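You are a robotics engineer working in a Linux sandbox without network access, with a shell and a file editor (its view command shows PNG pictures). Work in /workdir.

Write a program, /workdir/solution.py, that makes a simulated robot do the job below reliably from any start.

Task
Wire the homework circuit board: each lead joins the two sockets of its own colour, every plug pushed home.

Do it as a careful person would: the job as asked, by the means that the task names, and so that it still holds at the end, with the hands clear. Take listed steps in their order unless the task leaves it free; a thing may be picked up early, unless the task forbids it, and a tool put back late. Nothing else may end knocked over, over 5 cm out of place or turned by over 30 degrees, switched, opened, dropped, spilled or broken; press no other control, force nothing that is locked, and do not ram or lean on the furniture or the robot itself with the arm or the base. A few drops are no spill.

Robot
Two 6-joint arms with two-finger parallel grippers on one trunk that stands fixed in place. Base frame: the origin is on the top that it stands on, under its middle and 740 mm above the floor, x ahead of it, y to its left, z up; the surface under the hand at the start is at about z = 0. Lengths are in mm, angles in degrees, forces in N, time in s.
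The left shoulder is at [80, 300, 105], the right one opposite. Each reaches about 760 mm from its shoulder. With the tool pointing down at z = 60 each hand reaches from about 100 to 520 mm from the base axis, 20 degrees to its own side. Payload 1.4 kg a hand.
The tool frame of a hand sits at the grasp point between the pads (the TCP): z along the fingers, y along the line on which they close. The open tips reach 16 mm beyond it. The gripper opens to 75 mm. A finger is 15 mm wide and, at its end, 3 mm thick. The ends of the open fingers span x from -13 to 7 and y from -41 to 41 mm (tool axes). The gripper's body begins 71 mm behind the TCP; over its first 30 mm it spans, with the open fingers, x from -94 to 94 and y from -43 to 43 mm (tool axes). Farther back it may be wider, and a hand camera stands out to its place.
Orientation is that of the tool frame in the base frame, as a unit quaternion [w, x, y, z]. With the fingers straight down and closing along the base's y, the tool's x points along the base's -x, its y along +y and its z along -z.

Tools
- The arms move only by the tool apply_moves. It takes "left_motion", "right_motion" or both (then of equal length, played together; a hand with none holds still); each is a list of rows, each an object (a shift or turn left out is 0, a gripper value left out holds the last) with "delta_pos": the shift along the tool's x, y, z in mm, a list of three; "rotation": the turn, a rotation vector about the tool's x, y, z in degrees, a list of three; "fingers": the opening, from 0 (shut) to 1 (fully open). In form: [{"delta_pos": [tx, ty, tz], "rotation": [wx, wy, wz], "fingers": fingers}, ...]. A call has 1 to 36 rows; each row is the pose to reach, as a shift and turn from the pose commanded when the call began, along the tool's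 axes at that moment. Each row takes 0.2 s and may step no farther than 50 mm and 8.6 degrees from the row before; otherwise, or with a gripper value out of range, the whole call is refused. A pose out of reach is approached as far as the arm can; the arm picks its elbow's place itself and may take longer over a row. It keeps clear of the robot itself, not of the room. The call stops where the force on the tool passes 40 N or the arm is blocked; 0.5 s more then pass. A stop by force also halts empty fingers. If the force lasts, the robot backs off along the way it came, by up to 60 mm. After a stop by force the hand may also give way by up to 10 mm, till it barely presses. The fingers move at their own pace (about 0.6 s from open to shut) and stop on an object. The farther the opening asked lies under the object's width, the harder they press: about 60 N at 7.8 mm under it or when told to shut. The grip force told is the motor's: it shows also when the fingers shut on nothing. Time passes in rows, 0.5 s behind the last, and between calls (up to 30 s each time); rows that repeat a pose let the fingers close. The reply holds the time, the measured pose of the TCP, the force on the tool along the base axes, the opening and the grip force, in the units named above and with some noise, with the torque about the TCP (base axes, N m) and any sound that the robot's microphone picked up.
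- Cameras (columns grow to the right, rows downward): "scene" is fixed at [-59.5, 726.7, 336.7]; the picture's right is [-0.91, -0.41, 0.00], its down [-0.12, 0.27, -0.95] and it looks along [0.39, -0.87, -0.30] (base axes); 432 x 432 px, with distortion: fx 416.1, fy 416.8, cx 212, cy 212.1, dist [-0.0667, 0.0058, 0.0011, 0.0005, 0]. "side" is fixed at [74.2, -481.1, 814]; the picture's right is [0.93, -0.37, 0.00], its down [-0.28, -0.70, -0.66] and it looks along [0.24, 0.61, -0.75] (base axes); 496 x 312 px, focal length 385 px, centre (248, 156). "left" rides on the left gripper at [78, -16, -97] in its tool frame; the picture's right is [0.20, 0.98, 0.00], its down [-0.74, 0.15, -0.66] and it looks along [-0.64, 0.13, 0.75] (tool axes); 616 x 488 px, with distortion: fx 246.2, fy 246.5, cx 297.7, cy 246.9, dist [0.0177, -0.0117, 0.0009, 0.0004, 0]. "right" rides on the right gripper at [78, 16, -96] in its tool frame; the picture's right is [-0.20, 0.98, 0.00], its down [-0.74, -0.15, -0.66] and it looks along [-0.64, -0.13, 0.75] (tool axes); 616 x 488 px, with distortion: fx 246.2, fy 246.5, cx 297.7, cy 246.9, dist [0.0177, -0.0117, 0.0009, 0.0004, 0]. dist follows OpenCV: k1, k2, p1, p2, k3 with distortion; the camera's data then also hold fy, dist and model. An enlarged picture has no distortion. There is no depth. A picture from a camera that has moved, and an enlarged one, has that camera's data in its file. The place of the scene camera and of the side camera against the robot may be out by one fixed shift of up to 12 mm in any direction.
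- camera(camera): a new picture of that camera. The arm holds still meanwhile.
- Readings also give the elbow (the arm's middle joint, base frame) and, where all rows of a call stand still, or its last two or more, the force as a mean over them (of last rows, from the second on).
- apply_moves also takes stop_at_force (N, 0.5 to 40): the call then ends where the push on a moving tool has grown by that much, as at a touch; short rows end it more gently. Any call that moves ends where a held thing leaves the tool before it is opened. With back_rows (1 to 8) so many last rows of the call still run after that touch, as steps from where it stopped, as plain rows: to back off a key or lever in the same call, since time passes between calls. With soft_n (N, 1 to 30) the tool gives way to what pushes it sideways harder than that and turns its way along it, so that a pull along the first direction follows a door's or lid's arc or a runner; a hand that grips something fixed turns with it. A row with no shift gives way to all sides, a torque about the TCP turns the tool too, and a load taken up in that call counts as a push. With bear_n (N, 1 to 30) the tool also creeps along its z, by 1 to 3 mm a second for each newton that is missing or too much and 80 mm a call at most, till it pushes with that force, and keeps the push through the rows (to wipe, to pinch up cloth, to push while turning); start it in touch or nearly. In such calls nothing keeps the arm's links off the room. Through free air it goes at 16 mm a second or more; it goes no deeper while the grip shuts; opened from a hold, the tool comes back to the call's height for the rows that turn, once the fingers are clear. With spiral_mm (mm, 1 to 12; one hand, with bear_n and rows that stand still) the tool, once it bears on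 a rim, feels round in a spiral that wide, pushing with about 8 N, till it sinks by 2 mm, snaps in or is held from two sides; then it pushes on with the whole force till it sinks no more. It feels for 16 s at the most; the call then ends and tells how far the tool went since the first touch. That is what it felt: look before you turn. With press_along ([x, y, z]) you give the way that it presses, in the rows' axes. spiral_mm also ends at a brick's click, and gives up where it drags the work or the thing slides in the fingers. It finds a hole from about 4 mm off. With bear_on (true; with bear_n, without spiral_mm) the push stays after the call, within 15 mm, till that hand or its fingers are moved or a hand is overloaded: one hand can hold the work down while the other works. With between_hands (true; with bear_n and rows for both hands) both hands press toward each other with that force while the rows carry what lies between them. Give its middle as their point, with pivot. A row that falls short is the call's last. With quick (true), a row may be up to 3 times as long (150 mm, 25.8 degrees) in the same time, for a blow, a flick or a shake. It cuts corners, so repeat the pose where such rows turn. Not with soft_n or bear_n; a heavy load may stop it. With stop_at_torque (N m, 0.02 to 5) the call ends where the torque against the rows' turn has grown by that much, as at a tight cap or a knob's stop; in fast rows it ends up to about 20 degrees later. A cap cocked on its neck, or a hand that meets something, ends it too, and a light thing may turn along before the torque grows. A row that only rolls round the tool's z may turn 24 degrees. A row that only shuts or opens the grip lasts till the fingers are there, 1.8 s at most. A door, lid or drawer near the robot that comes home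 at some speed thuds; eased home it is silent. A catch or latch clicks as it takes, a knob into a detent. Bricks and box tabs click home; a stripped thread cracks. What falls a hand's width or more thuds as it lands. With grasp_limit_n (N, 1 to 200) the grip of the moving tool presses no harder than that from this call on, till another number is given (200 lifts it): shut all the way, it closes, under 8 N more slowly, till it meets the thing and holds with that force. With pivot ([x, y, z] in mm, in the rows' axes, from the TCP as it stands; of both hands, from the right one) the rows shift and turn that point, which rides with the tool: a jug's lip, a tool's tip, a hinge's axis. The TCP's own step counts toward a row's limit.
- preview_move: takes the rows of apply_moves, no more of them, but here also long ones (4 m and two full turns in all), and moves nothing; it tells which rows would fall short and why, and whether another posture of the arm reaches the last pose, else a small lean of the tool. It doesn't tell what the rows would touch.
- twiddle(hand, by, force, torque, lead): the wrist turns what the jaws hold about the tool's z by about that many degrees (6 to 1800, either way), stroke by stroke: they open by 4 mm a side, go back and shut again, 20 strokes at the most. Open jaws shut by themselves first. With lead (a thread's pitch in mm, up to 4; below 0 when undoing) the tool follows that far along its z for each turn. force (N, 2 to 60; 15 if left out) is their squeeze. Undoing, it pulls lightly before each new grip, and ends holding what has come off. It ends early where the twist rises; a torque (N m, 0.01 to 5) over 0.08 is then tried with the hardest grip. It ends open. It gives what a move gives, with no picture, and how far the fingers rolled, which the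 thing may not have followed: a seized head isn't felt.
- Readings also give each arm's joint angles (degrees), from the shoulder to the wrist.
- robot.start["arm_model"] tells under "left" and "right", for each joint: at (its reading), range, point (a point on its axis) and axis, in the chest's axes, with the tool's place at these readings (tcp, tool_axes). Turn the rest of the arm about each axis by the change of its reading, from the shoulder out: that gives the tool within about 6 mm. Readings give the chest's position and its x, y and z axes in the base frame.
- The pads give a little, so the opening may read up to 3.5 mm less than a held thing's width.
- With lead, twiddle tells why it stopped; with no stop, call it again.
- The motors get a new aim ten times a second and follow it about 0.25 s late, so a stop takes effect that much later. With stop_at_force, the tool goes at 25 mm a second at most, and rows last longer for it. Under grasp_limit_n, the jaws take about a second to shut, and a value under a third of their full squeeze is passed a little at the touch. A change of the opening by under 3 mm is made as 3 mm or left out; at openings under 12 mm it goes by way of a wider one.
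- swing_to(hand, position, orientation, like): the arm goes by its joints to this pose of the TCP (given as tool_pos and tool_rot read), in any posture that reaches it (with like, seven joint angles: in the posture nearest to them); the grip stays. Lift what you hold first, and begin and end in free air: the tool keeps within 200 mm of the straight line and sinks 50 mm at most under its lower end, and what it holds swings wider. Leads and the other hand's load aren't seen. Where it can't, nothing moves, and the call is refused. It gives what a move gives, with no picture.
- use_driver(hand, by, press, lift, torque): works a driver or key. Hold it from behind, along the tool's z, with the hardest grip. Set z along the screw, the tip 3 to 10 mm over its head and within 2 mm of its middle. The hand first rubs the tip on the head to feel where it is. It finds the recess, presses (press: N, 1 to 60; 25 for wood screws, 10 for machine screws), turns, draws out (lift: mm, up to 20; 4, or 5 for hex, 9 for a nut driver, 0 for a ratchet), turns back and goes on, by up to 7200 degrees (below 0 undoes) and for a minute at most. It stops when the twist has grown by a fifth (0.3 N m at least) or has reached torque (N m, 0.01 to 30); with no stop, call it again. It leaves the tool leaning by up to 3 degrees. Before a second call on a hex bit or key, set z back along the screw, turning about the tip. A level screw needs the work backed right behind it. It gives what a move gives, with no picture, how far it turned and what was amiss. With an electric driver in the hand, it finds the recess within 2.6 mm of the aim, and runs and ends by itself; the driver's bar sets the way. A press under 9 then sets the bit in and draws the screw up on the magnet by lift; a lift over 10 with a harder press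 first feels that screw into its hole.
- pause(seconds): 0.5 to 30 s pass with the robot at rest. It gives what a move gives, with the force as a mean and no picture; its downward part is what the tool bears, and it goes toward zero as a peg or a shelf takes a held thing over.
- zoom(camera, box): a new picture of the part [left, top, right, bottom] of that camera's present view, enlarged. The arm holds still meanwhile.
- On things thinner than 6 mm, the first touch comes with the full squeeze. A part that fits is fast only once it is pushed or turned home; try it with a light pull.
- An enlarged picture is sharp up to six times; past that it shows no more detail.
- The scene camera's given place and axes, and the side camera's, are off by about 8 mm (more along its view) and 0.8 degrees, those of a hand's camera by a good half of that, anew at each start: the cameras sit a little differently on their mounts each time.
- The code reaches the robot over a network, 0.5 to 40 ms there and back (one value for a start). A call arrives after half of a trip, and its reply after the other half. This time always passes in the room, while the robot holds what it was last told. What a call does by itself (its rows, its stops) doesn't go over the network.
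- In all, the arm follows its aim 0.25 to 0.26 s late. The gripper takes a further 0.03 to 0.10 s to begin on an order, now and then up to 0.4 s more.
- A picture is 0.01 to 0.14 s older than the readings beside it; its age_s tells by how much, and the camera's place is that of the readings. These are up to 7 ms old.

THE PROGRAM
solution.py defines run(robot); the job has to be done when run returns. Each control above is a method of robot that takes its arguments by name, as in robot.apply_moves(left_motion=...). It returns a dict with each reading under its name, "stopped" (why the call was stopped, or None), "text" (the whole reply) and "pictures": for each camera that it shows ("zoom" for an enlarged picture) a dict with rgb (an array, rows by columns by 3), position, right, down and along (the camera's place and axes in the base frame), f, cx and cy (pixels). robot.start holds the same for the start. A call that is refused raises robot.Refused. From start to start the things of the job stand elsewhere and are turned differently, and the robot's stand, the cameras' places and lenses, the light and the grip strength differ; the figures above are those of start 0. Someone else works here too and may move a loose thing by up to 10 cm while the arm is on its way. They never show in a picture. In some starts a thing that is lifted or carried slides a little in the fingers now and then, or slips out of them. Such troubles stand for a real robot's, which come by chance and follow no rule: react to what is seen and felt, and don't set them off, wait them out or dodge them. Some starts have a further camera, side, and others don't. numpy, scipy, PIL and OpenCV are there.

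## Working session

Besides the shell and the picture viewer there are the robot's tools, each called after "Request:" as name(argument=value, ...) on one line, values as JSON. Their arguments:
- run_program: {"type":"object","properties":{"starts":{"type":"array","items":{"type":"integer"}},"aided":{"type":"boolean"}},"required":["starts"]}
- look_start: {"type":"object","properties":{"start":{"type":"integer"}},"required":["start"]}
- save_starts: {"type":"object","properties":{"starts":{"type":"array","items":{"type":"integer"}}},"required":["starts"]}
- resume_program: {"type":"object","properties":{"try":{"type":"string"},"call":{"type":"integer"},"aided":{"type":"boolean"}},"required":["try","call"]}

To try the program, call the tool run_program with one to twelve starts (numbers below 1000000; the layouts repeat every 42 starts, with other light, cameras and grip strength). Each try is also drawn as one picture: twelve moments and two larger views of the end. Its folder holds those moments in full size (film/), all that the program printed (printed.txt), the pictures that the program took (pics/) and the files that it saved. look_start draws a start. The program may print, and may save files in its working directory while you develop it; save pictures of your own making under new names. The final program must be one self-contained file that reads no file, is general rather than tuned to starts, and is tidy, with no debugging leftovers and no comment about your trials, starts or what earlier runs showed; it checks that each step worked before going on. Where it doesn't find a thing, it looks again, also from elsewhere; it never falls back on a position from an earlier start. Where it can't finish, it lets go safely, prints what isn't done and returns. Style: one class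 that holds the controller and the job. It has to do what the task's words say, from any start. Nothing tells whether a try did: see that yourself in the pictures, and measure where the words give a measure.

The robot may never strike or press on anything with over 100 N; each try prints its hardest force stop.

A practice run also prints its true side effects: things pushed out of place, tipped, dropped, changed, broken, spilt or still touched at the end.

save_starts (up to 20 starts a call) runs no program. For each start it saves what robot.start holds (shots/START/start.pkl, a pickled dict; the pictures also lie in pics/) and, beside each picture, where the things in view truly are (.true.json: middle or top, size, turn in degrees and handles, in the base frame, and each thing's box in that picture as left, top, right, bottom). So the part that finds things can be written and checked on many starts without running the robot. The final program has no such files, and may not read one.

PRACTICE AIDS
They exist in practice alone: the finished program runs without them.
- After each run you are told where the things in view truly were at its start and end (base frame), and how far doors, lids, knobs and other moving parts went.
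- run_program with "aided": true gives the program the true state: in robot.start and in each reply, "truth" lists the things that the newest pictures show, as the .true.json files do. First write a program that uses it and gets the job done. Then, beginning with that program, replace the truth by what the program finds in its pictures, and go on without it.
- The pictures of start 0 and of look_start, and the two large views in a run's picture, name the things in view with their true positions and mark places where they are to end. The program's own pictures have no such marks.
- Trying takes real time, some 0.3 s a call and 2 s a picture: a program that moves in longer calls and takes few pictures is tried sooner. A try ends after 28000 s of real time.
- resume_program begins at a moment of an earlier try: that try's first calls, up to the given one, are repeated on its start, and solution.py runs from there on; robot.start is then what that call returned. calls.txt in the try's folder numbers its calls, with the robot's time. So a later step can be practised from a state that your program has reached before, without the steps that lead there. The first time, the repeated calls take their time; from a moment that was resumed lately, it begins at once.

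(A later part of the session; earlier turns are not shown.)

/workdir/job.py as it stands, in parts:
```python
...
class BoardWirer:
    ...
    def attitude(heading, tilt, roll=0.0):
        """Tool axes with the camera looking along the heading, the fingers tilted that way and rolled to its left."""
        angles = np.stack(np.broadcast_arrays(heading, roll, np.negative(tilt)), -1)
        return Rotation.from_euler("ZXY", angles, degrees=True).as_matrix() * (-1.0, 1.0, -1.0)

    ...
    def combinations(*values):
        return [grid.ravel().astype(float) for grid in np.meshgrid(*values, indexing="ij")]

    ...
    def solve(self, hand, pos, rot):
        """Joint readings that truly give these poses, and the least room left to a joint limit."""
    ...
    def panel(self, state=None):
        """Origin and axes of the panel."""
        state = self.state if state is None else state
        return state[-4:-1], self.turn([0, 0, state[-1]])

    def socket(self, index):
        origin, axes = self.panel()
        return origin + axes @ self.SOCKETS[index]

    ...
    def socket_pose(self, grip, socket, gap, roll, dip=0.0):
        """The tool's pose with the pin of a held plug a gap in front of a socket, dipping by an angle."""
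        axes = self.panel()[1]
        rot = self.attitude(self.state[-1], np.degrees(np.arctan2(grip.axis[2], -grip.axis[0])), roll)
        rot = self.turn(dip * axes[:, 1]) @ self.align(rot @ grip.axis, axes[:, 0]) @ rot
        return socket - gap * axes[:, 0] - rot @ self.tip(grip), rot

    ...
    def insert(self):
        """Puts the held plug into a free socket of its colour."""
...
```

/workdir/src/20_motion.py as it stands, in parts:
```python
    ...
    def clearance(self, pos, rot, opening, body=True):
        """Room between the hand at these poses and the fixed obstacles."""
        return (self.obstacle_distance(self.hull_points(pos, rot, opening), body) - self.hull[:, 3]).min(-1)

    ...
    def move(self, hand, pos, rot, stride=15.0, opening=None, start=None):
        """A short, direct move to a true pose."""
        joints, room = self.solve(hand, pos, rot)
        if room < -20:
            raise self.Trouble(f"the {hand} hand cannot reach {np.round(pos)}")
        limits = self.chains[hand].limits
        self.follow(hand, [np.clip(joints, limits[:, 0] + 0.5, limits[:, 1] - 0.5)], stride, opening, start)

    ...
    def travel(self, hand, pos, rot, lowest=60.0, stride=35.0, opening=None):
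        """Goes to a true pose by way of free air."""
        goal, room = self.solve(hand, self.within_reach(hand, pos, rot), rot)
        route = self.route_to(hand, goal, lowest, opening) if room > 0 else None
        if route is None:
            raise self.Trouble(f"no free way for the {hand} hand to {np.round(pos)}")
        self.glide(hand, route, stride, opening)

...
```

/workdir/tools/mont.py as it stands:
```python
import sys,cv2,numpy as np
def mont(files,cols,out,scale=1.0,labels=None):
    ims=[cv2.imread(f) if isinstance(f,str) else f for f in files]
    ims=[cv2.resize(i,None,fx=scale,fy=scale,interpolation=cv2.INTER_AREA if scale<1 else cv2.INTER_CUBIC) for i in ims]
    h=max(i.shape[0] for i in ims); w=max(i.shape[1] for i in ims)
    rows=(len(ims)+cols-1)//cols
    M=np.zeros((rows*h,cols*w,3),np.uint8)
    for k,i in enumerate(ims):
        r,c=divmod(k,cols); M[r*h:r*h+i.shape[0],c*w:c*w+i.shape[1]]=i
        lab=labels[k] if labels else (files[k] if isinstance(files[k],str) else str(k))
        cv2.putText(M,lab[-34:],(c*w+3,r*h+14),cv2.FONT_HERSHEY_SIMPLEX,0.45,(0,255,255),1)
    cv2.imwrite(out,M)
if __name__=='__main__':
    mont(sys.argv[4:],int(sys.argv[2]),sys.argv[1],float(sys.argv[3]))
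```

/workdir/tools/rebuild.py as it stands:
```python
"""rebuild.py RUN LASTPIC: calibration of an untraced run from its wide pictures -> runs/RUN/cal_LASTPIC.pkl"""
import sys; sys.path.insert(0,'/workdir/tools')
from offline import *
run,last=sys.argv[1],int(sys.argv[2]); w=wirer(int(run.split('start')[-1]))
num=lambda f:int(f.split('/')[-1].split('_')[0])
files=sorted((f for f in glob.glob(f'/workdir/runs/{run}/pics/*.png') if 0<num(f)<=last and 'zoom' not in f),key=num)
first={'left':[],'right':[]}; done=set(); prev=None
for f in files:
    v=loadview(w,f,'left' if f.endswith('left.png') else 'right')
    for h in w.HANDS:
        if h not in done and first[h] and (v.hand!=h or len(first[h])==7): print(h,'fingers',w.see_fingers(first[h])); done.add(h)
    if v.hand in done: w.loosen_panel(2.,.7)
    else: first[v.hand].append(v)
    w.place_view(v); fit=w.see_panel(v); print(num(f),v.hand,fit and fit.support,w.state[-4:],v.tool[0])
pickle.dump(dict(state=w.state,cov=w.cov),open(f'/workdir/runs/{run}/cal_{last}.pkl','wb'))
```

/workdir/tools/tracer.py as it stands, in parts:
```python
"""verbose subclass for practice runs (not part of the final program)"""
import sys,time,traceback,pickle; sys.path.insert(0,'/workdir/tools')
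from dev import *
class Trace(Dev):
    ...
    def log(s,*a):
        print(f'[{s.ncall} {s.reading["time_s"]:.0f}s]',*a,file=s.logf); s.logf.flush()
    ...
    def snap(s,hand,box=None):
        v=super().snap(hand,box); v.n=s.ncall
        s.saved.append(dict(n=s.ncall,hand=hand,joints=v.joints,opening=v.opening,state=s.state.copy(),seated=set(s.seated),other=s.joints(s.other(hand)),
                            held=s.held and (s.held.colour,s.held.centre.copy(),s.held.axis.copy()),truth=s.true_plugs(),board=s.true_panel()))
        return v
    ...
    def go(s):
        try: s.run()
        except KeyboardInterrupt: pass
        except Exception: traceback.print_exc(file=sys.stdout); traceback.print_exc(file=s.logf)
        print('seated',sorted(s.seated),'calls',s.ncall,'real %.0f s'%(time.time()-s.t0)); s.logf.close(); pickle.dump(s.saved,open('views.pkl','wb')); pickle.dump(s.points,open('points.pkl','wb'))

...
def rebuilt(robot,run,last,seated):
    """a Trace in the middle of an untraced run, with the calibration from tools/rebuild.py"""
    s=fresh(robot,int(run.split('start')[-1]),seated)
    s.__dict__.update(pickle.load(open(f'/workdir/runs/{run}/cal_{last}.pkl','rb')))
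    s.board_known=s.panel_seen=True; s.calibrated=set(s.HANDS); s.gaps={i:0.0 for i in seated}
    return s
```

View /workdir/viz/a.png

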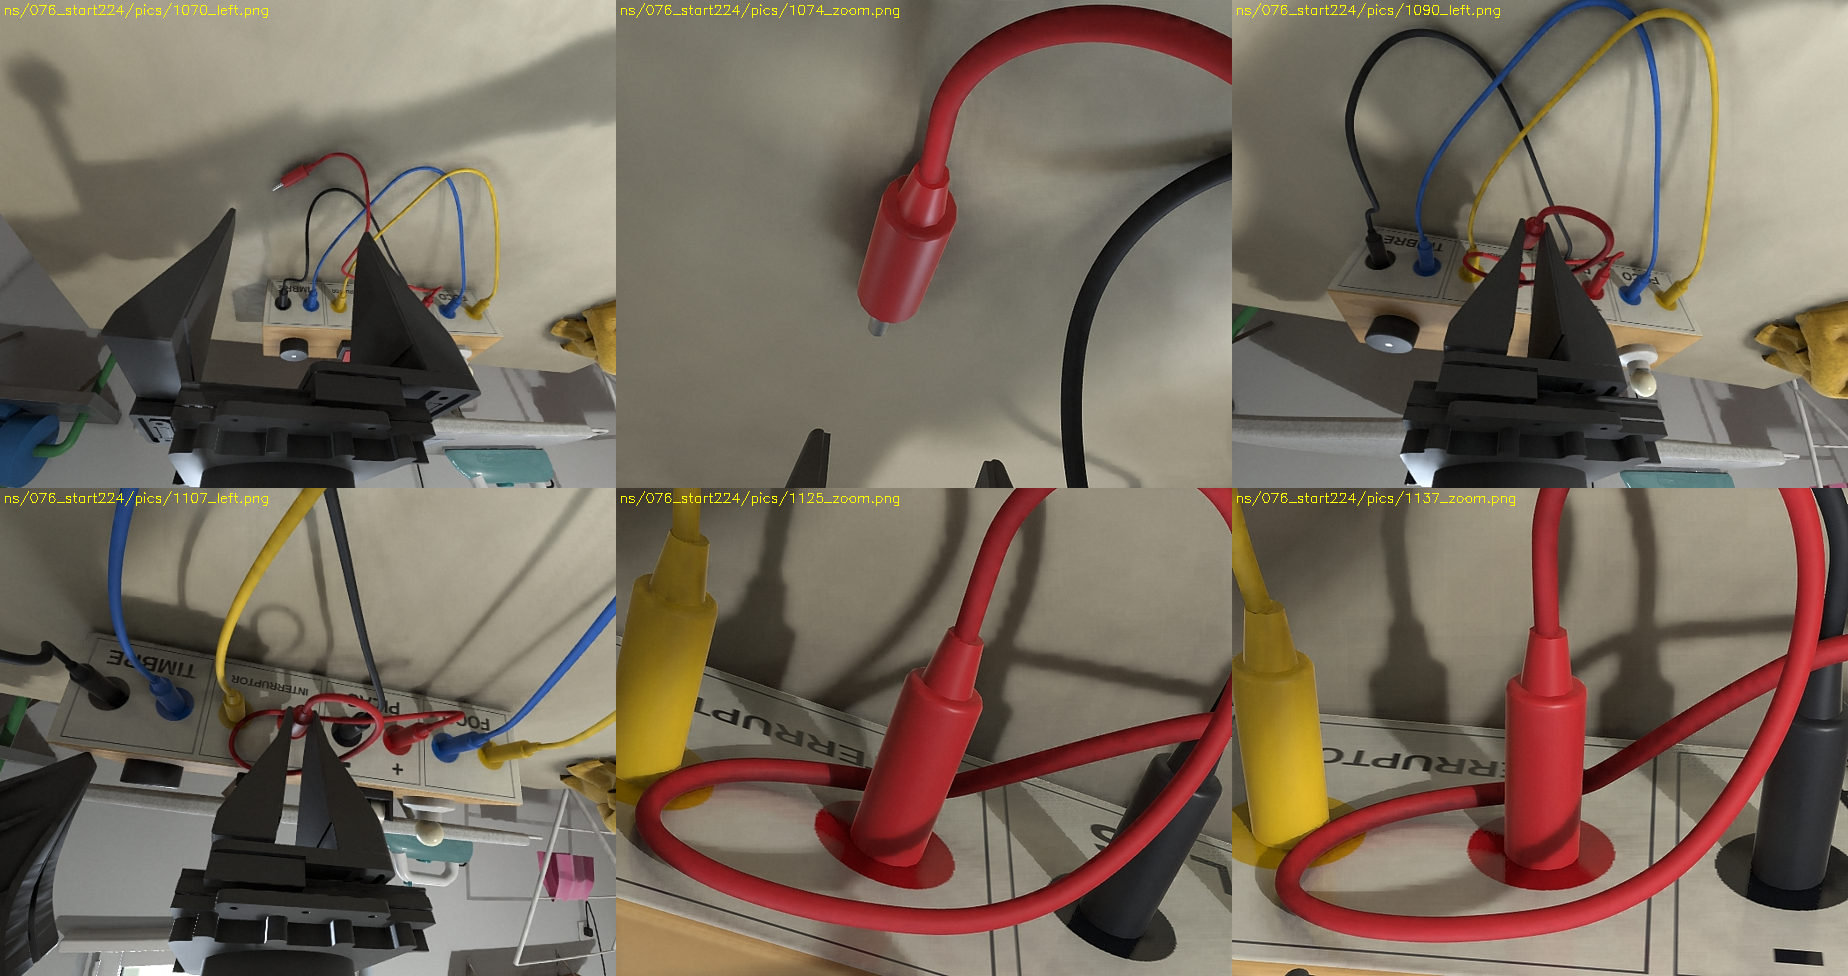

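```bash
cd /workdir; cat > solution.py <<'F'
import sys; sys.path.insert(0,'/workdir/tools')
from tracer import *
class X(Trace):
    def put_away(s,choosy,goal=None):
        g=s.held; h=g.hand; A=s.panel()[1]
        for ang,L,z in ((0,290,70),(45,300,70),(0,150,300)):
            goal=s.socket(2)+A@(-L*np.cos(np.radians(ang)),L*np.sin(np.radians(ang)),0); goal[2]=z
            hd,t=s.combinations(range(-120,121,15),range(0,61,10)); rot=s.attitude(hd,t)
            for k in np.arange(0,.6,.1):
                pos=np.array([goal+k*(s.socket(2)-goal)*(1,1,.5)]*len(hd))
                c=np.where((s.solve(h,pos,rot)[1]>4)&(s.clearance(pos,rot,12.)>25),np.abs(hd-s.state[-1])/30+np.abs(t-30)/30,np.inf)
                if np.isfinite(c.min()): break
            b=c.argmin(); s.log('OUT',pos[b],hd[b],t[b],np.linalg.norm(pos[b]-s.socket(2)))
            try:
                s.travel(h,pos[b],rot[b],lowest=90.)
            except s.Trouble as e: s.log(e)
            s.snap(h)
            s.travel(h,*s.socket_pose(g,s.socket(4)+22*s.UP,70,0.,30),lowest=90.); s.snap(h)
            s.move(h,*s.socket_pose(g,s.socket(4)+12*s.UP,13,0.)); s.snap(h)
        raise KeyboardInterrupt
def run(robot):
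    w=rebuilt(robot,'071_start224',1026,set(range(8))); w.__class__=X
    w.gaps[4]=2.5; w.repeats[4]=1; w.patience=1; w.go()
F
cp solution.py /tmp/exp224b.py
```

```text
(no output)
```

Request:
resume_program(try="071_start224", call=965)

```text
start 224: the program ran to its end; ended at 1507 s after 77 calls; force stops 0; side effects: circuit red lead a is still touched; circuit red lead is still touched; picture: runs/077_start224/film.png
truly, at the start (base frame, mm): yellow test lead middle [174.0, 117.0, 6.0]; yellow banana plug middle [148.0, 242.0, 6.0], turned 5.0 degrees; yellow banana plug middle [188.0, 245.0, 6.0], turned 5.0 degrees; blue test lead middle [237.0, 101.0, 6.0]; blue banana plug middle [221.0, 227.0, 6.0], turned 0.0 degrees; blue banana plug middle [262.0, 226.0, 6.0], turned 0.0 degrees; red test lead middle [335.0, -71.0, 5.0]; red banana plug middle [236.0, -133.0, 6.0], turned 113.0 degrees; red banana plug middle [220.0, -96.0, 6.0], turned 113.0 degrees; black test lead middle [323.0, 131.0, 3.0]; black banana plug middle [294.0, 247.0, 6.0], turned 7.0 degrees; black banana plug middle [336.0, 252.0, 6.0], turned 7.0 degrees; homework circuit board middle [452.0, 140.0, 62.0], turned -78.0 degrees; yellow fish t-shirt middle [426.0, 628.0, 32.0], its own corners (two of the hem, then the upper outer ends) [[408.0, 619.0, 21.0], [429.0, 613.0, 1.0], [445.0, 688.0, 1.0], [450.0, 523.0, 8.0]], the middle of its top edge [488.0, 624.0, 1.0], 19% lying open
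truly, at the end (base frame, mm): yellow test lead middle [284.0, 156.0, 28.0]; yellow banana plug middle [387.0, 279.0, 45.0], turned -82.0 degrees; yellow banana plug middle [412.0, 76.0, 45.0], turned -83.0 degrees; blue test lead middle [291.0, 117.0, 25.0]; blue banana plug middle [392.0, 239.0, 45.0], turned -81.0 degrees; blue banana plug middle [418.0, 35.0, 45.0], turned -82.0 degrees; red test lead middle [348.0, 122.0, 48.0]; red banana plug middle [377.0, 113.0, 57.0], turned 104.0 degrees; red banana plug middle [397.0, 198.0, 45.0], turned -83.0 degrees; black test lead middle [315.0, 50.0, 34.0]; black banana plug middle [402.0, 157.0, 45.0], turned -83.0 degrees; black banana plug middle [423.0, -5.0, 45.0], turned -83.0 degrees; homework circuit board middle [464.0, 144.0, 62.0], turned -83.0 degrees
seated [0, 1, 2, 3, 5, 6, 7] calls 77 real 404 s
```

```bash
cd /workdir; cp runs/job_071.py solution.py; R=$(ls -d runs/*_start224 | tail -1); echo $R; grep -v "socket moved\|held change" $R/trace.txt | cut -c1-190 | tail -12; python tools/mont.py viz/a.png 3 1 $(ls $R/pics/*.png | tail -9)
```

```text
runs/077_start224
[23 1452s]     tip pull_ [-57.8  20.1 -41.1] axis [ -3.3 -16.3] F [ 2. -1.  1.] lag 5
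[26 1454s]     tip pull_ [-68.8  19.3 -31. ] axis [1.4 3.8] F [ 0. -1.  2.] lag 2
[26 1454s]    PULLED True
[30 1465s] OUT [121.6 161.9  70. ] 0.0 30.0 291.16071011528226
[36 1471s]   glide left lags [6. 5. 4. 3. 3. 3.] to [120. 161.  68.]
[42 1476s]   glide left lags [2. 1. 2. 3. 1.] to [319. 104.  92.]
[45 1478s] OUT [172.1 382.2  70. ] -15.0 10.0 301.1221664289021
[53 1487s]   glide left lags [5. 2. 1. 3. 3. 2. 3. 3.] to [175. 382.  69.]
[61 1494s]   glide left lags [3. 3. 3. 4. 5. 5. 4.] to [315. 105.  91.]
[64 1496s] OUT [260.5 179.6 300. ] 0.0 50.0 296.6846912525284
[69 1501s]   glide left lags [ 1.  2.  2.  5. 10.] to [256. 182. 292.]
[74 1506s]   glide left lags [ 5. 10. 13. 14.] to [324.  97. 102.]
```

View /workdir/viz/a.png

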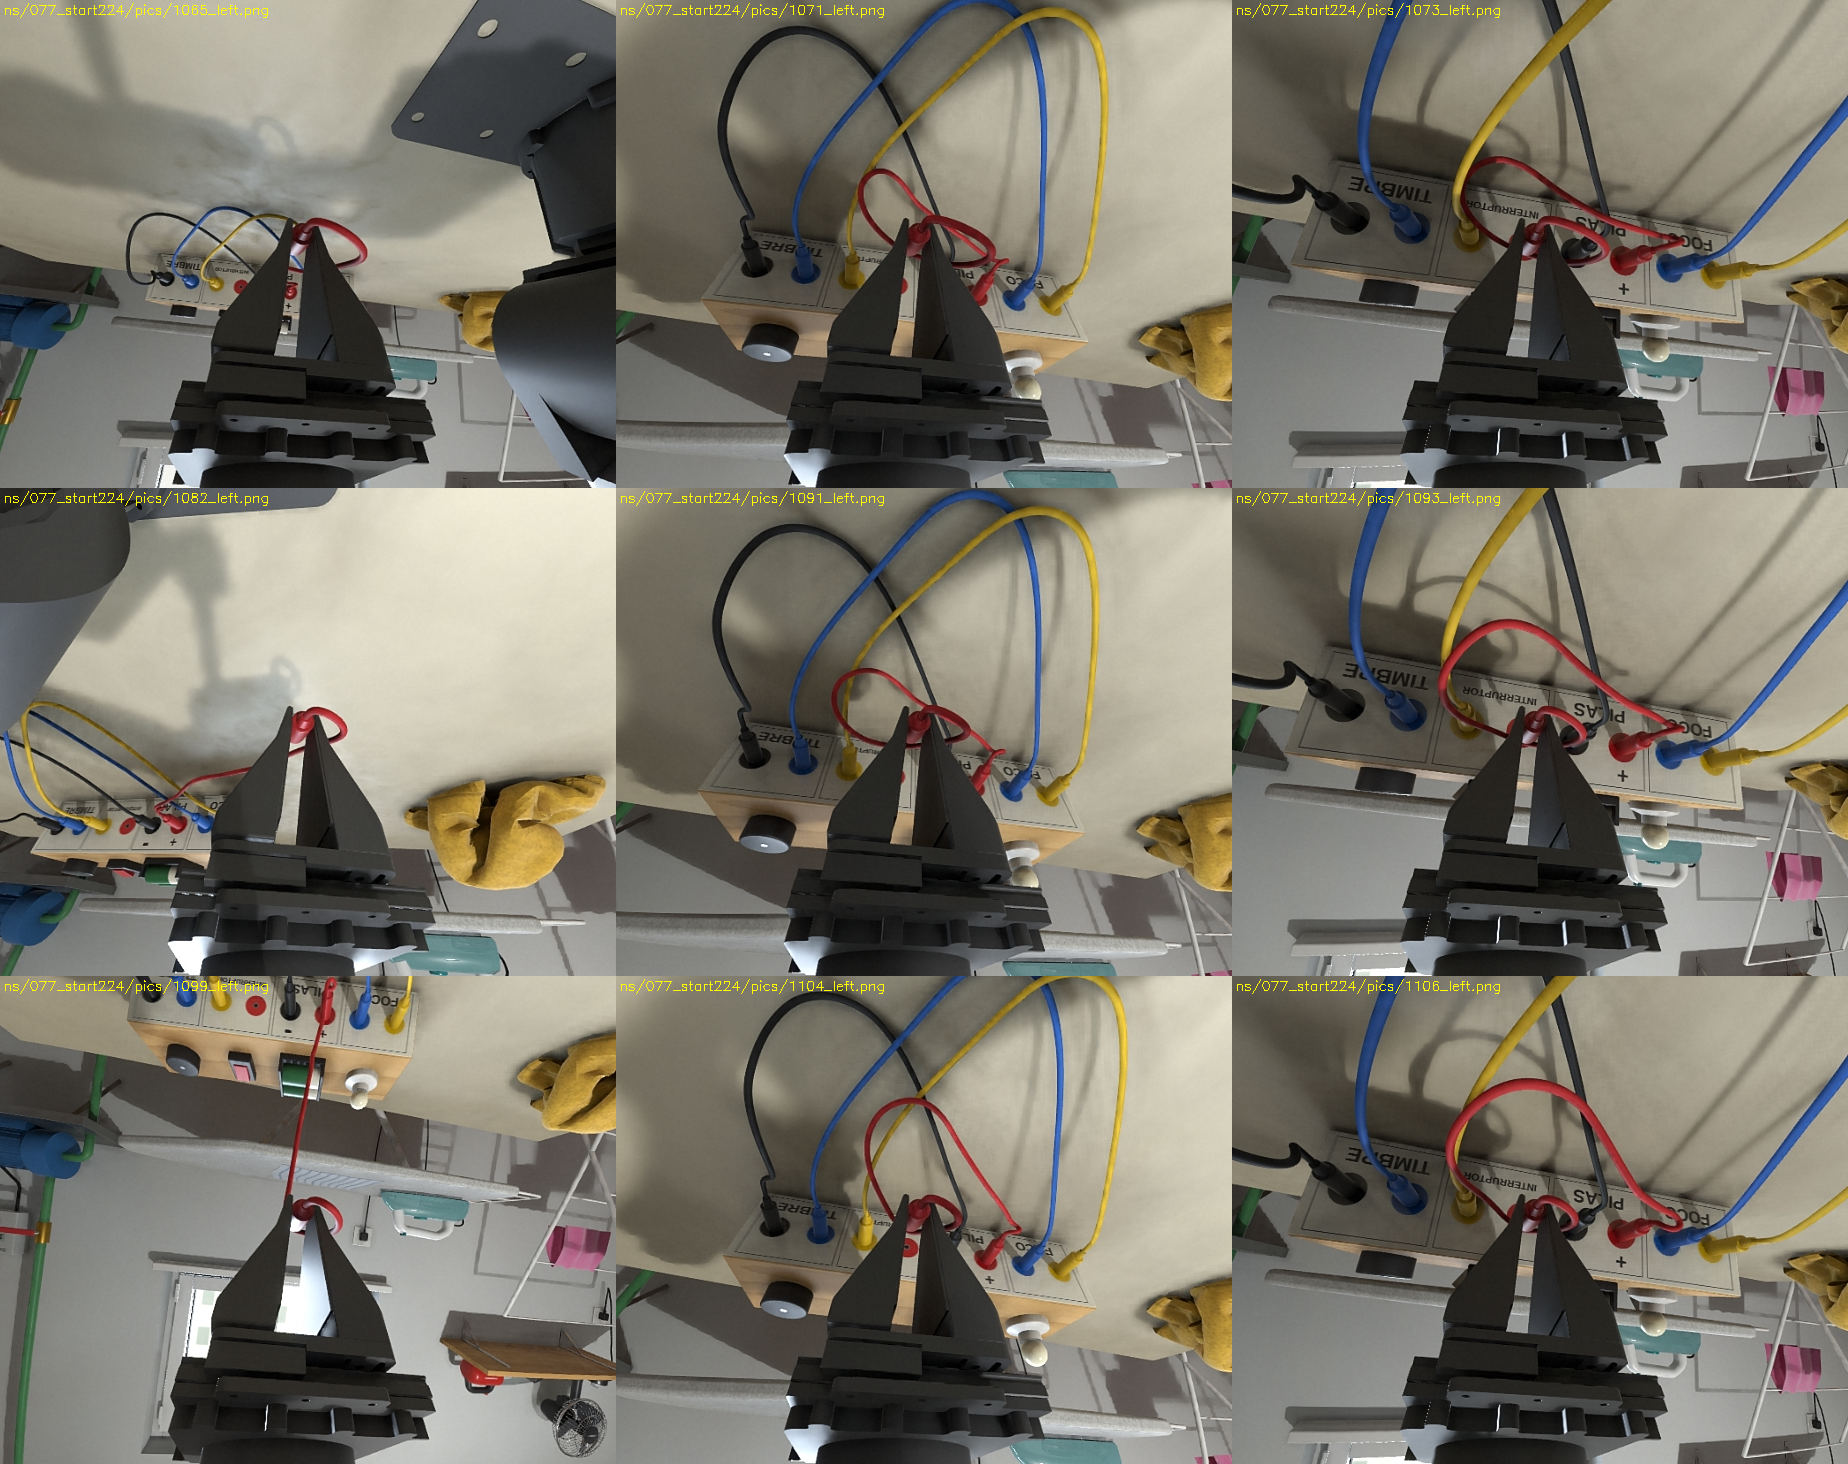

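```bash
cd /workdir && wc -l src/* job.py && cat src/90_job*
```

```text
    96 src/00_head.py
   180 src/10_geom.py
   247 src/20_motion.py
    89 src/30_camera.py
   226 src/40_panel.py
   177 src/50_plugs.py
    98 src/55_close.py
   135 src/60_find.py
   222 src/70_plan.py
   324 src/80_handle.py
   225 src/90_job.py
  2019 job.py
  4038 total
    # ------------------------------------------------------------------ the job

    def wire(self, colour):
        """Puts one more plug of a colour into a socket, or lays it down so that this can be done next."""
        plugs, strikes = self.find_plugs(colour), self.strikes[colour]
        for plug in plugs if strikes else []:
            self.measure_slope(plug)
        self.confirm_board()
        grip = plugs and strikes % 5 < 4 and self.plan(list(filter(self.urgent, plugs)) or plugs)
        if not grip:
            if strikes and self.free_sockets(colour):
                self.draw_out(colour, plugs)
            raise self.Trouble(f"no {colour} plug lay where a hand could take it")
        self.pick(grip)
        if grip.landing:
            self.lay_down(*grip.landing)
        else:
            self.insert()

    def insert(self):
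        """Puts the held plug into a free socket of its colour."""
        for _ in range(3):
            self.free_board()
            push = self.bring_to_socket()
            if self.hold_board(push):
                self.plug_in(push)
                self.leave_socket()
                return
        raise self.Trouble("the board cannot be held")

    def leave_socket(self):
        """Takes both hands off a plug that is in a socket, and looks at it."""
        index = self.held.index
        self.set_jaws(self.held.hand, 24.0)
        self.seated.add(index)
        self.gaps.pop(index, None)
        self.free_board()
        self.let_go()
        self.check_sockets([index])

    def reseat(self, index, afresh):
        """Takes hold of a plug that stands off its socket, and pushes it home or takes it out to begin afresh."""
        self.seated.discard(index)
        grips = [self.usual_grip(hand, self.SOCKET_COLOURS[index]) for hand in self.HANDS]
        plans = [(self.plan_push(grip, index, self.hold_options(self.other(grip.hand))), grip) for grip in grips]
        self.seated.add(index)
        if not any(push for push, _ in plans):
            raise self.Trouble(f"no hand can reach the plug in socket {index + 1}")
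        push, grip = min((plan for plan in plans if plan[0]), key=lambda plan: plan[0].cost)
        hand, gap = grip.hand, self.gaps[index] + self.FRONT - self.TIP
        self.park(push.holder)
        pos, rot = self.socket_pose(grip, self.socket(index), gap, push.roll)
        self.travel(hand, pos + 30 * self.UP - 20 * self.panel()[1][:, 0], rot, lowest=100.0, opening=26.0)
        for rise in (14.0, 0.0, 0.0):
            socket, push.inward = self.locate_socket(hand, index)
            self.move(hand, *self.socket_pose(grip, socket + rise * self.UP, gap, push.roll), stride=8.0)
        self.held, grip.index = grip, index
        self.pinch(hand)
        self.check_held()
        self.clamp(hand)
        self.see_held(grip)
        if not self.hold_board(push):
            raise self.Trouble("the board cannot be held")
        if afresh and self.pull_out(push, socket, self.PUSH_FORCES[:-2]):
            self.free_board()
            self.put_away(True, self.unwinding_place(index))
        else:
            self.push_home(push, self.locate_socket(hand, index)[0] if afresh else socket)
            self.leave_socket()

    def unwinding_place(self, index):
        """Where the plug for a socket lies with its cord drawn out from the other socket, so that coils unwind."""
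        colour = self.SOCKET_COLOURS[index]
        mate = next(i for i, name in enumerate(self.SOCKET_COLOURS) if name == colour and i != index)
        return self.socket(mate) + 0.75 * self.CORD_LENGTH * self.panel()[1] @ (-0.7, 0.7 * np.sign(mate - index), 0)

    def check_sockets(self, indices):
        """Looks how far the plugs in these sockets stand off the panel, from other sides where they are hidden."""
        for aside in (0.0, 45.0, -45.0):
            point = np.mean([self.socket(i) for i in indices], axis=0) + self.panel()[1] @ (-20, aside, 0)
            view = self.overlook(point, 140.0)
            fit = view and self.fit_panel(view, *self.panel())
            if not fit:
                self.confirm_board()
            for index in indices if fit else []:
                gap = self.standoff(view, fit, index)
                if gap is not None:
                    self.seated.add(index)
                    self.gaps[index] = min(gap, self.gaps.get(index, gap))
                elif fit.rims[index] >= 22:         # nothing hides the disc: the socket is empty
                    self.seated.discard(index)
            indices = [index for index in indices if index in self.seated and self.gaps.get(index, 99) > self.HOME_GAP]
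            if not indices:
                return

    def proud_plugs(self):
        return [index for index in sorted(self.seated) if self.gaps.get(index, 0.0) > self.HOME_GAP]

    def review(self):
        """Looks at all the sockets afresh. Gives whether nothing is left to be tried."""
        self.gaps = {}
        for indices in ([0, 1, 2], [3, 4], [5, 6, 7]):
            self.check_sockets(indices)
        return not (self.next_colour() or self.proud_plugs())

    def put_away(self, choosy, goal=None):
        """Leaves a held plug in its socket or lays it on the table, if choosy on a free place, best near a goal."""
        held = self.held
        if held is None:
            return
        if held.index is not None:
            self.leave_socket()
            return
        pos, rot = self.pose(held.hand)
        if self.width(held.hand) < self.CORD_WIDTH + 0.7:
            self.expect(held.colour, pos)
            self.let_go()
            return
        plug = SimpleNamespace(colour=held.colour, centre=pos + rot @ held.centre, axis=rot @ held.axis)
        flip = 0.0 if held.axis[0] < 0 else 180.0
        tilt = np.clip(np.degrees(np.arctan(-held.axis[2] / held.axis[0])), -25.0, 42.0)
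        grip = SimpleNamespace(hand=held.hand, plug=plug, flip=flip, tilt=tilt, ahead=self.lead_in_fingers(tilt),
                               cost=0.0, landing=None)
        if choosy and held.source and self.snagged(held.hand):
            grip.landing = self.beside(held.source)
        elif choosy:
            self.plan_landing(grip, self.landings(plug, self.plan_pushes(held.colour), goal))
        if not grip.landing:
            back = max(75 - self.box_distance((pos - self.panel()[0]) @ self.panel()[1], *self.BODY), 0)
            grip.landing = self.grip_pose(pos - back * self.panel()[1][:, 0], self.bearing(rot[:, 1]) - 90, tilt, 0.0)
        self.lay_down(*grip.landing)

    def shed(self, hand):
        """Draws an empty hand straight away from the sockets, so that a lead slides off its fingers."""
        self.park(self.other(hand))
        turn, tilt = self.combinations(range(-60, 61, 15), range(30, 66, 7))
        rot = self.attitude(self.state[-1] + turn, tilt)
        places = [self.panel()[0] - distance * rot[:, :, 2] for distance in (130.0, 250.0)]
        room = np.min([np.minimum(self.solve(hand, pos, rot)[1], self.clearance(pos, rot, self.FULL_OPENING) / 3)
                       for pos in places], axis=0)
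        best = np.argmax(np.minimum(room, 12) - tilt / 10 - np.abs(turn) / 30)
        for pos in places:
            self.travel(hand, pos[best], rot[best], opening=self.FULL_OPENING)

    def recover(self):
        """Leaves both hands empty and clear after a step that failed."""
        for choosy in (True, True, False, False):
            try:
                for hand in self.HANDS:
                    self.relax(hand)
                self.free_board()
                self.put_away(choosy)
                for hand in filter(self.snagged, self.HANDS):
                    self.shed(hand)
                return
            except self.Trouble as trouble:
                print(trouble)
        if self.held:
            self.set_jaws(self.held.hand, 24.0)
            self.held = None

    def next_colour(self):
        """Plugs at the panel's foot come first, then a lead that is half done; leads that gave much trouble wait."""
        def rank(colour):
            urgent = any(hint.colour == colour and self.urgent(hint) for hint in self.hints)
            return self.setbacks[colour] // 6, not urgent, len(self.free_sockets(colour))

        # Red goes last: with its sockets closest together, its loop reaches farthest over the loose plugs.
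        return min((colour for colour in ("black", "blue", "yellow", "red")
                    if self.free_sockets(colour) and self.strikes[colour] < self.MOST_STRIKES), key=rank, default=None)

    def prepare(self):
        """Calibrates the arms that are not calibrated yet, and takes a first look at the plugs."""
        for hand in self.HANDS if not self.board_known else []:
            if self.pose(hand)[0][2] < 170:
                self.leave_start(hand)
        for hand in self.HANDS[::-1]:
            if hand not in self.calibrated:
                self.park(self.other(hand))
                self.calibrate(hand)
                self.calibrated.add(hand)
        if not (self.hints or self.seated):
            self.survey_foot()

    def step(self):
        """Does the next piece of the job. Gives whether it is over."""
        self.prepare()
        self.confirm_board()
        colour, proud = self.next_colour(), self.proud_plugs()
        if proud and self.repeats[proud[0]] < 5:
            # Where pressing does not help, a cord may be caught behind the barrel.
            self.repeats[proud[0]] += 1
            self.reseat(proud[0], afresh=self.repeats[proud[0]] % 2 == 0)
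        elif colour:
            try:
                self.wire(colour)
                self.strikes[colour] = 0
            except self.Trouble:
                self.setbacks[colour] += 1
                self.strikes[colour] += 1
                raise
        else:
            return bool(proud) or self.review()
        return False

    def run(self):
        for _ in range(self.MOST_STEPS):
            try:
                if self.vain_searches == self.MOST_SEARCHES or self.step():
                    break
            except self.Trouble as trouble:
                print(trouble)
                self.recover()
        for hand in self.HANDS * 2:
            try:
                self.park(hand)
            except self.Trouble as trouble:
                print(trouble)
        for index, colour in enumerate(self.SOCKET_COLOURS):
            if index not in self.seated or index in self.proud_plugs():
                print(f"Not done: the {colour} plug is not home in socket {index + 1} from the left.")


def run(robot):
    BoardWirer(robot).run()
```

```bash
cd /workdir && cat /tmp/exp224b.py | tail -80; echo -------; tail -40 /tmp/exp224.py
```

```text
import sys; sys.path.insert(0,'/workdir/tools')
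from tracer import *
class X(Trace):
    def put_away(s,choosy,goal=None):
        g=s.held; h=g.hand; A=s.panel()[1]
        for ang,L,z in ((0,290,70),(45,300,70),(0,150,300)):
            goal=s.socket(2)+A@(-L*np.cos(np.radians(ang)),L*np.sin(np.radians(ang)),0); goal[2]=z
            hd,t=s.combinations(range(-120,121,15),range(0,61,10)); rot=s.attitude(hd,t)
            for k in np.arange(0,.6,.1):
                pos=np.array([goal+k*(s.socket(2)-goal)*(1,1,.5)]*len(hd))
                c=np.where((s.solve(h,pos,rot)[1]>4)&(s.clearance(pos,rot,12.)>25),np.abs(hd-s.state[-1])/30+np.abs(t-30)/30,np.inf)
                if np.isfinite(c.min()): break
            b=c.argmin(); s.log('OUT',pos[b],hd[b],t[b],np.linalg.norm(pos[b]-s.socket(2)))
            try:
                s.travel(h,pos[b],rot[b],lowest=90.)
            except s.Trouble as e: s.log(e)
            s.snap(h)
            s.travel(h,*s.socket_pose(g,s.socket(4)+22*s.UP,70,0.,30),lowest=90.); s.snap(h)
            s.move(h,*s.socket_pose(g,s.socket(4)+12*s.UP,13,0.)); s.snap(h)
        raise KeyboardInterrupt
def run(robot):
    w=rebuilt(robot,'071_start224',1026,set(range(8))); w.__class__=X
    w.gaps[4]=2.5; w.repeats[4]=1; w.patience=1; w.go()
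-------
import sys; sys.path.insert(0,'/workdir/tools')
from tracer import *
def run(robot):
    w=rebuilt(robot,'071_start224',1026,set(range(8)))
    w.gaps[4]=2.5; w.repeats[4]=1; w.patience=5; w.go()
```

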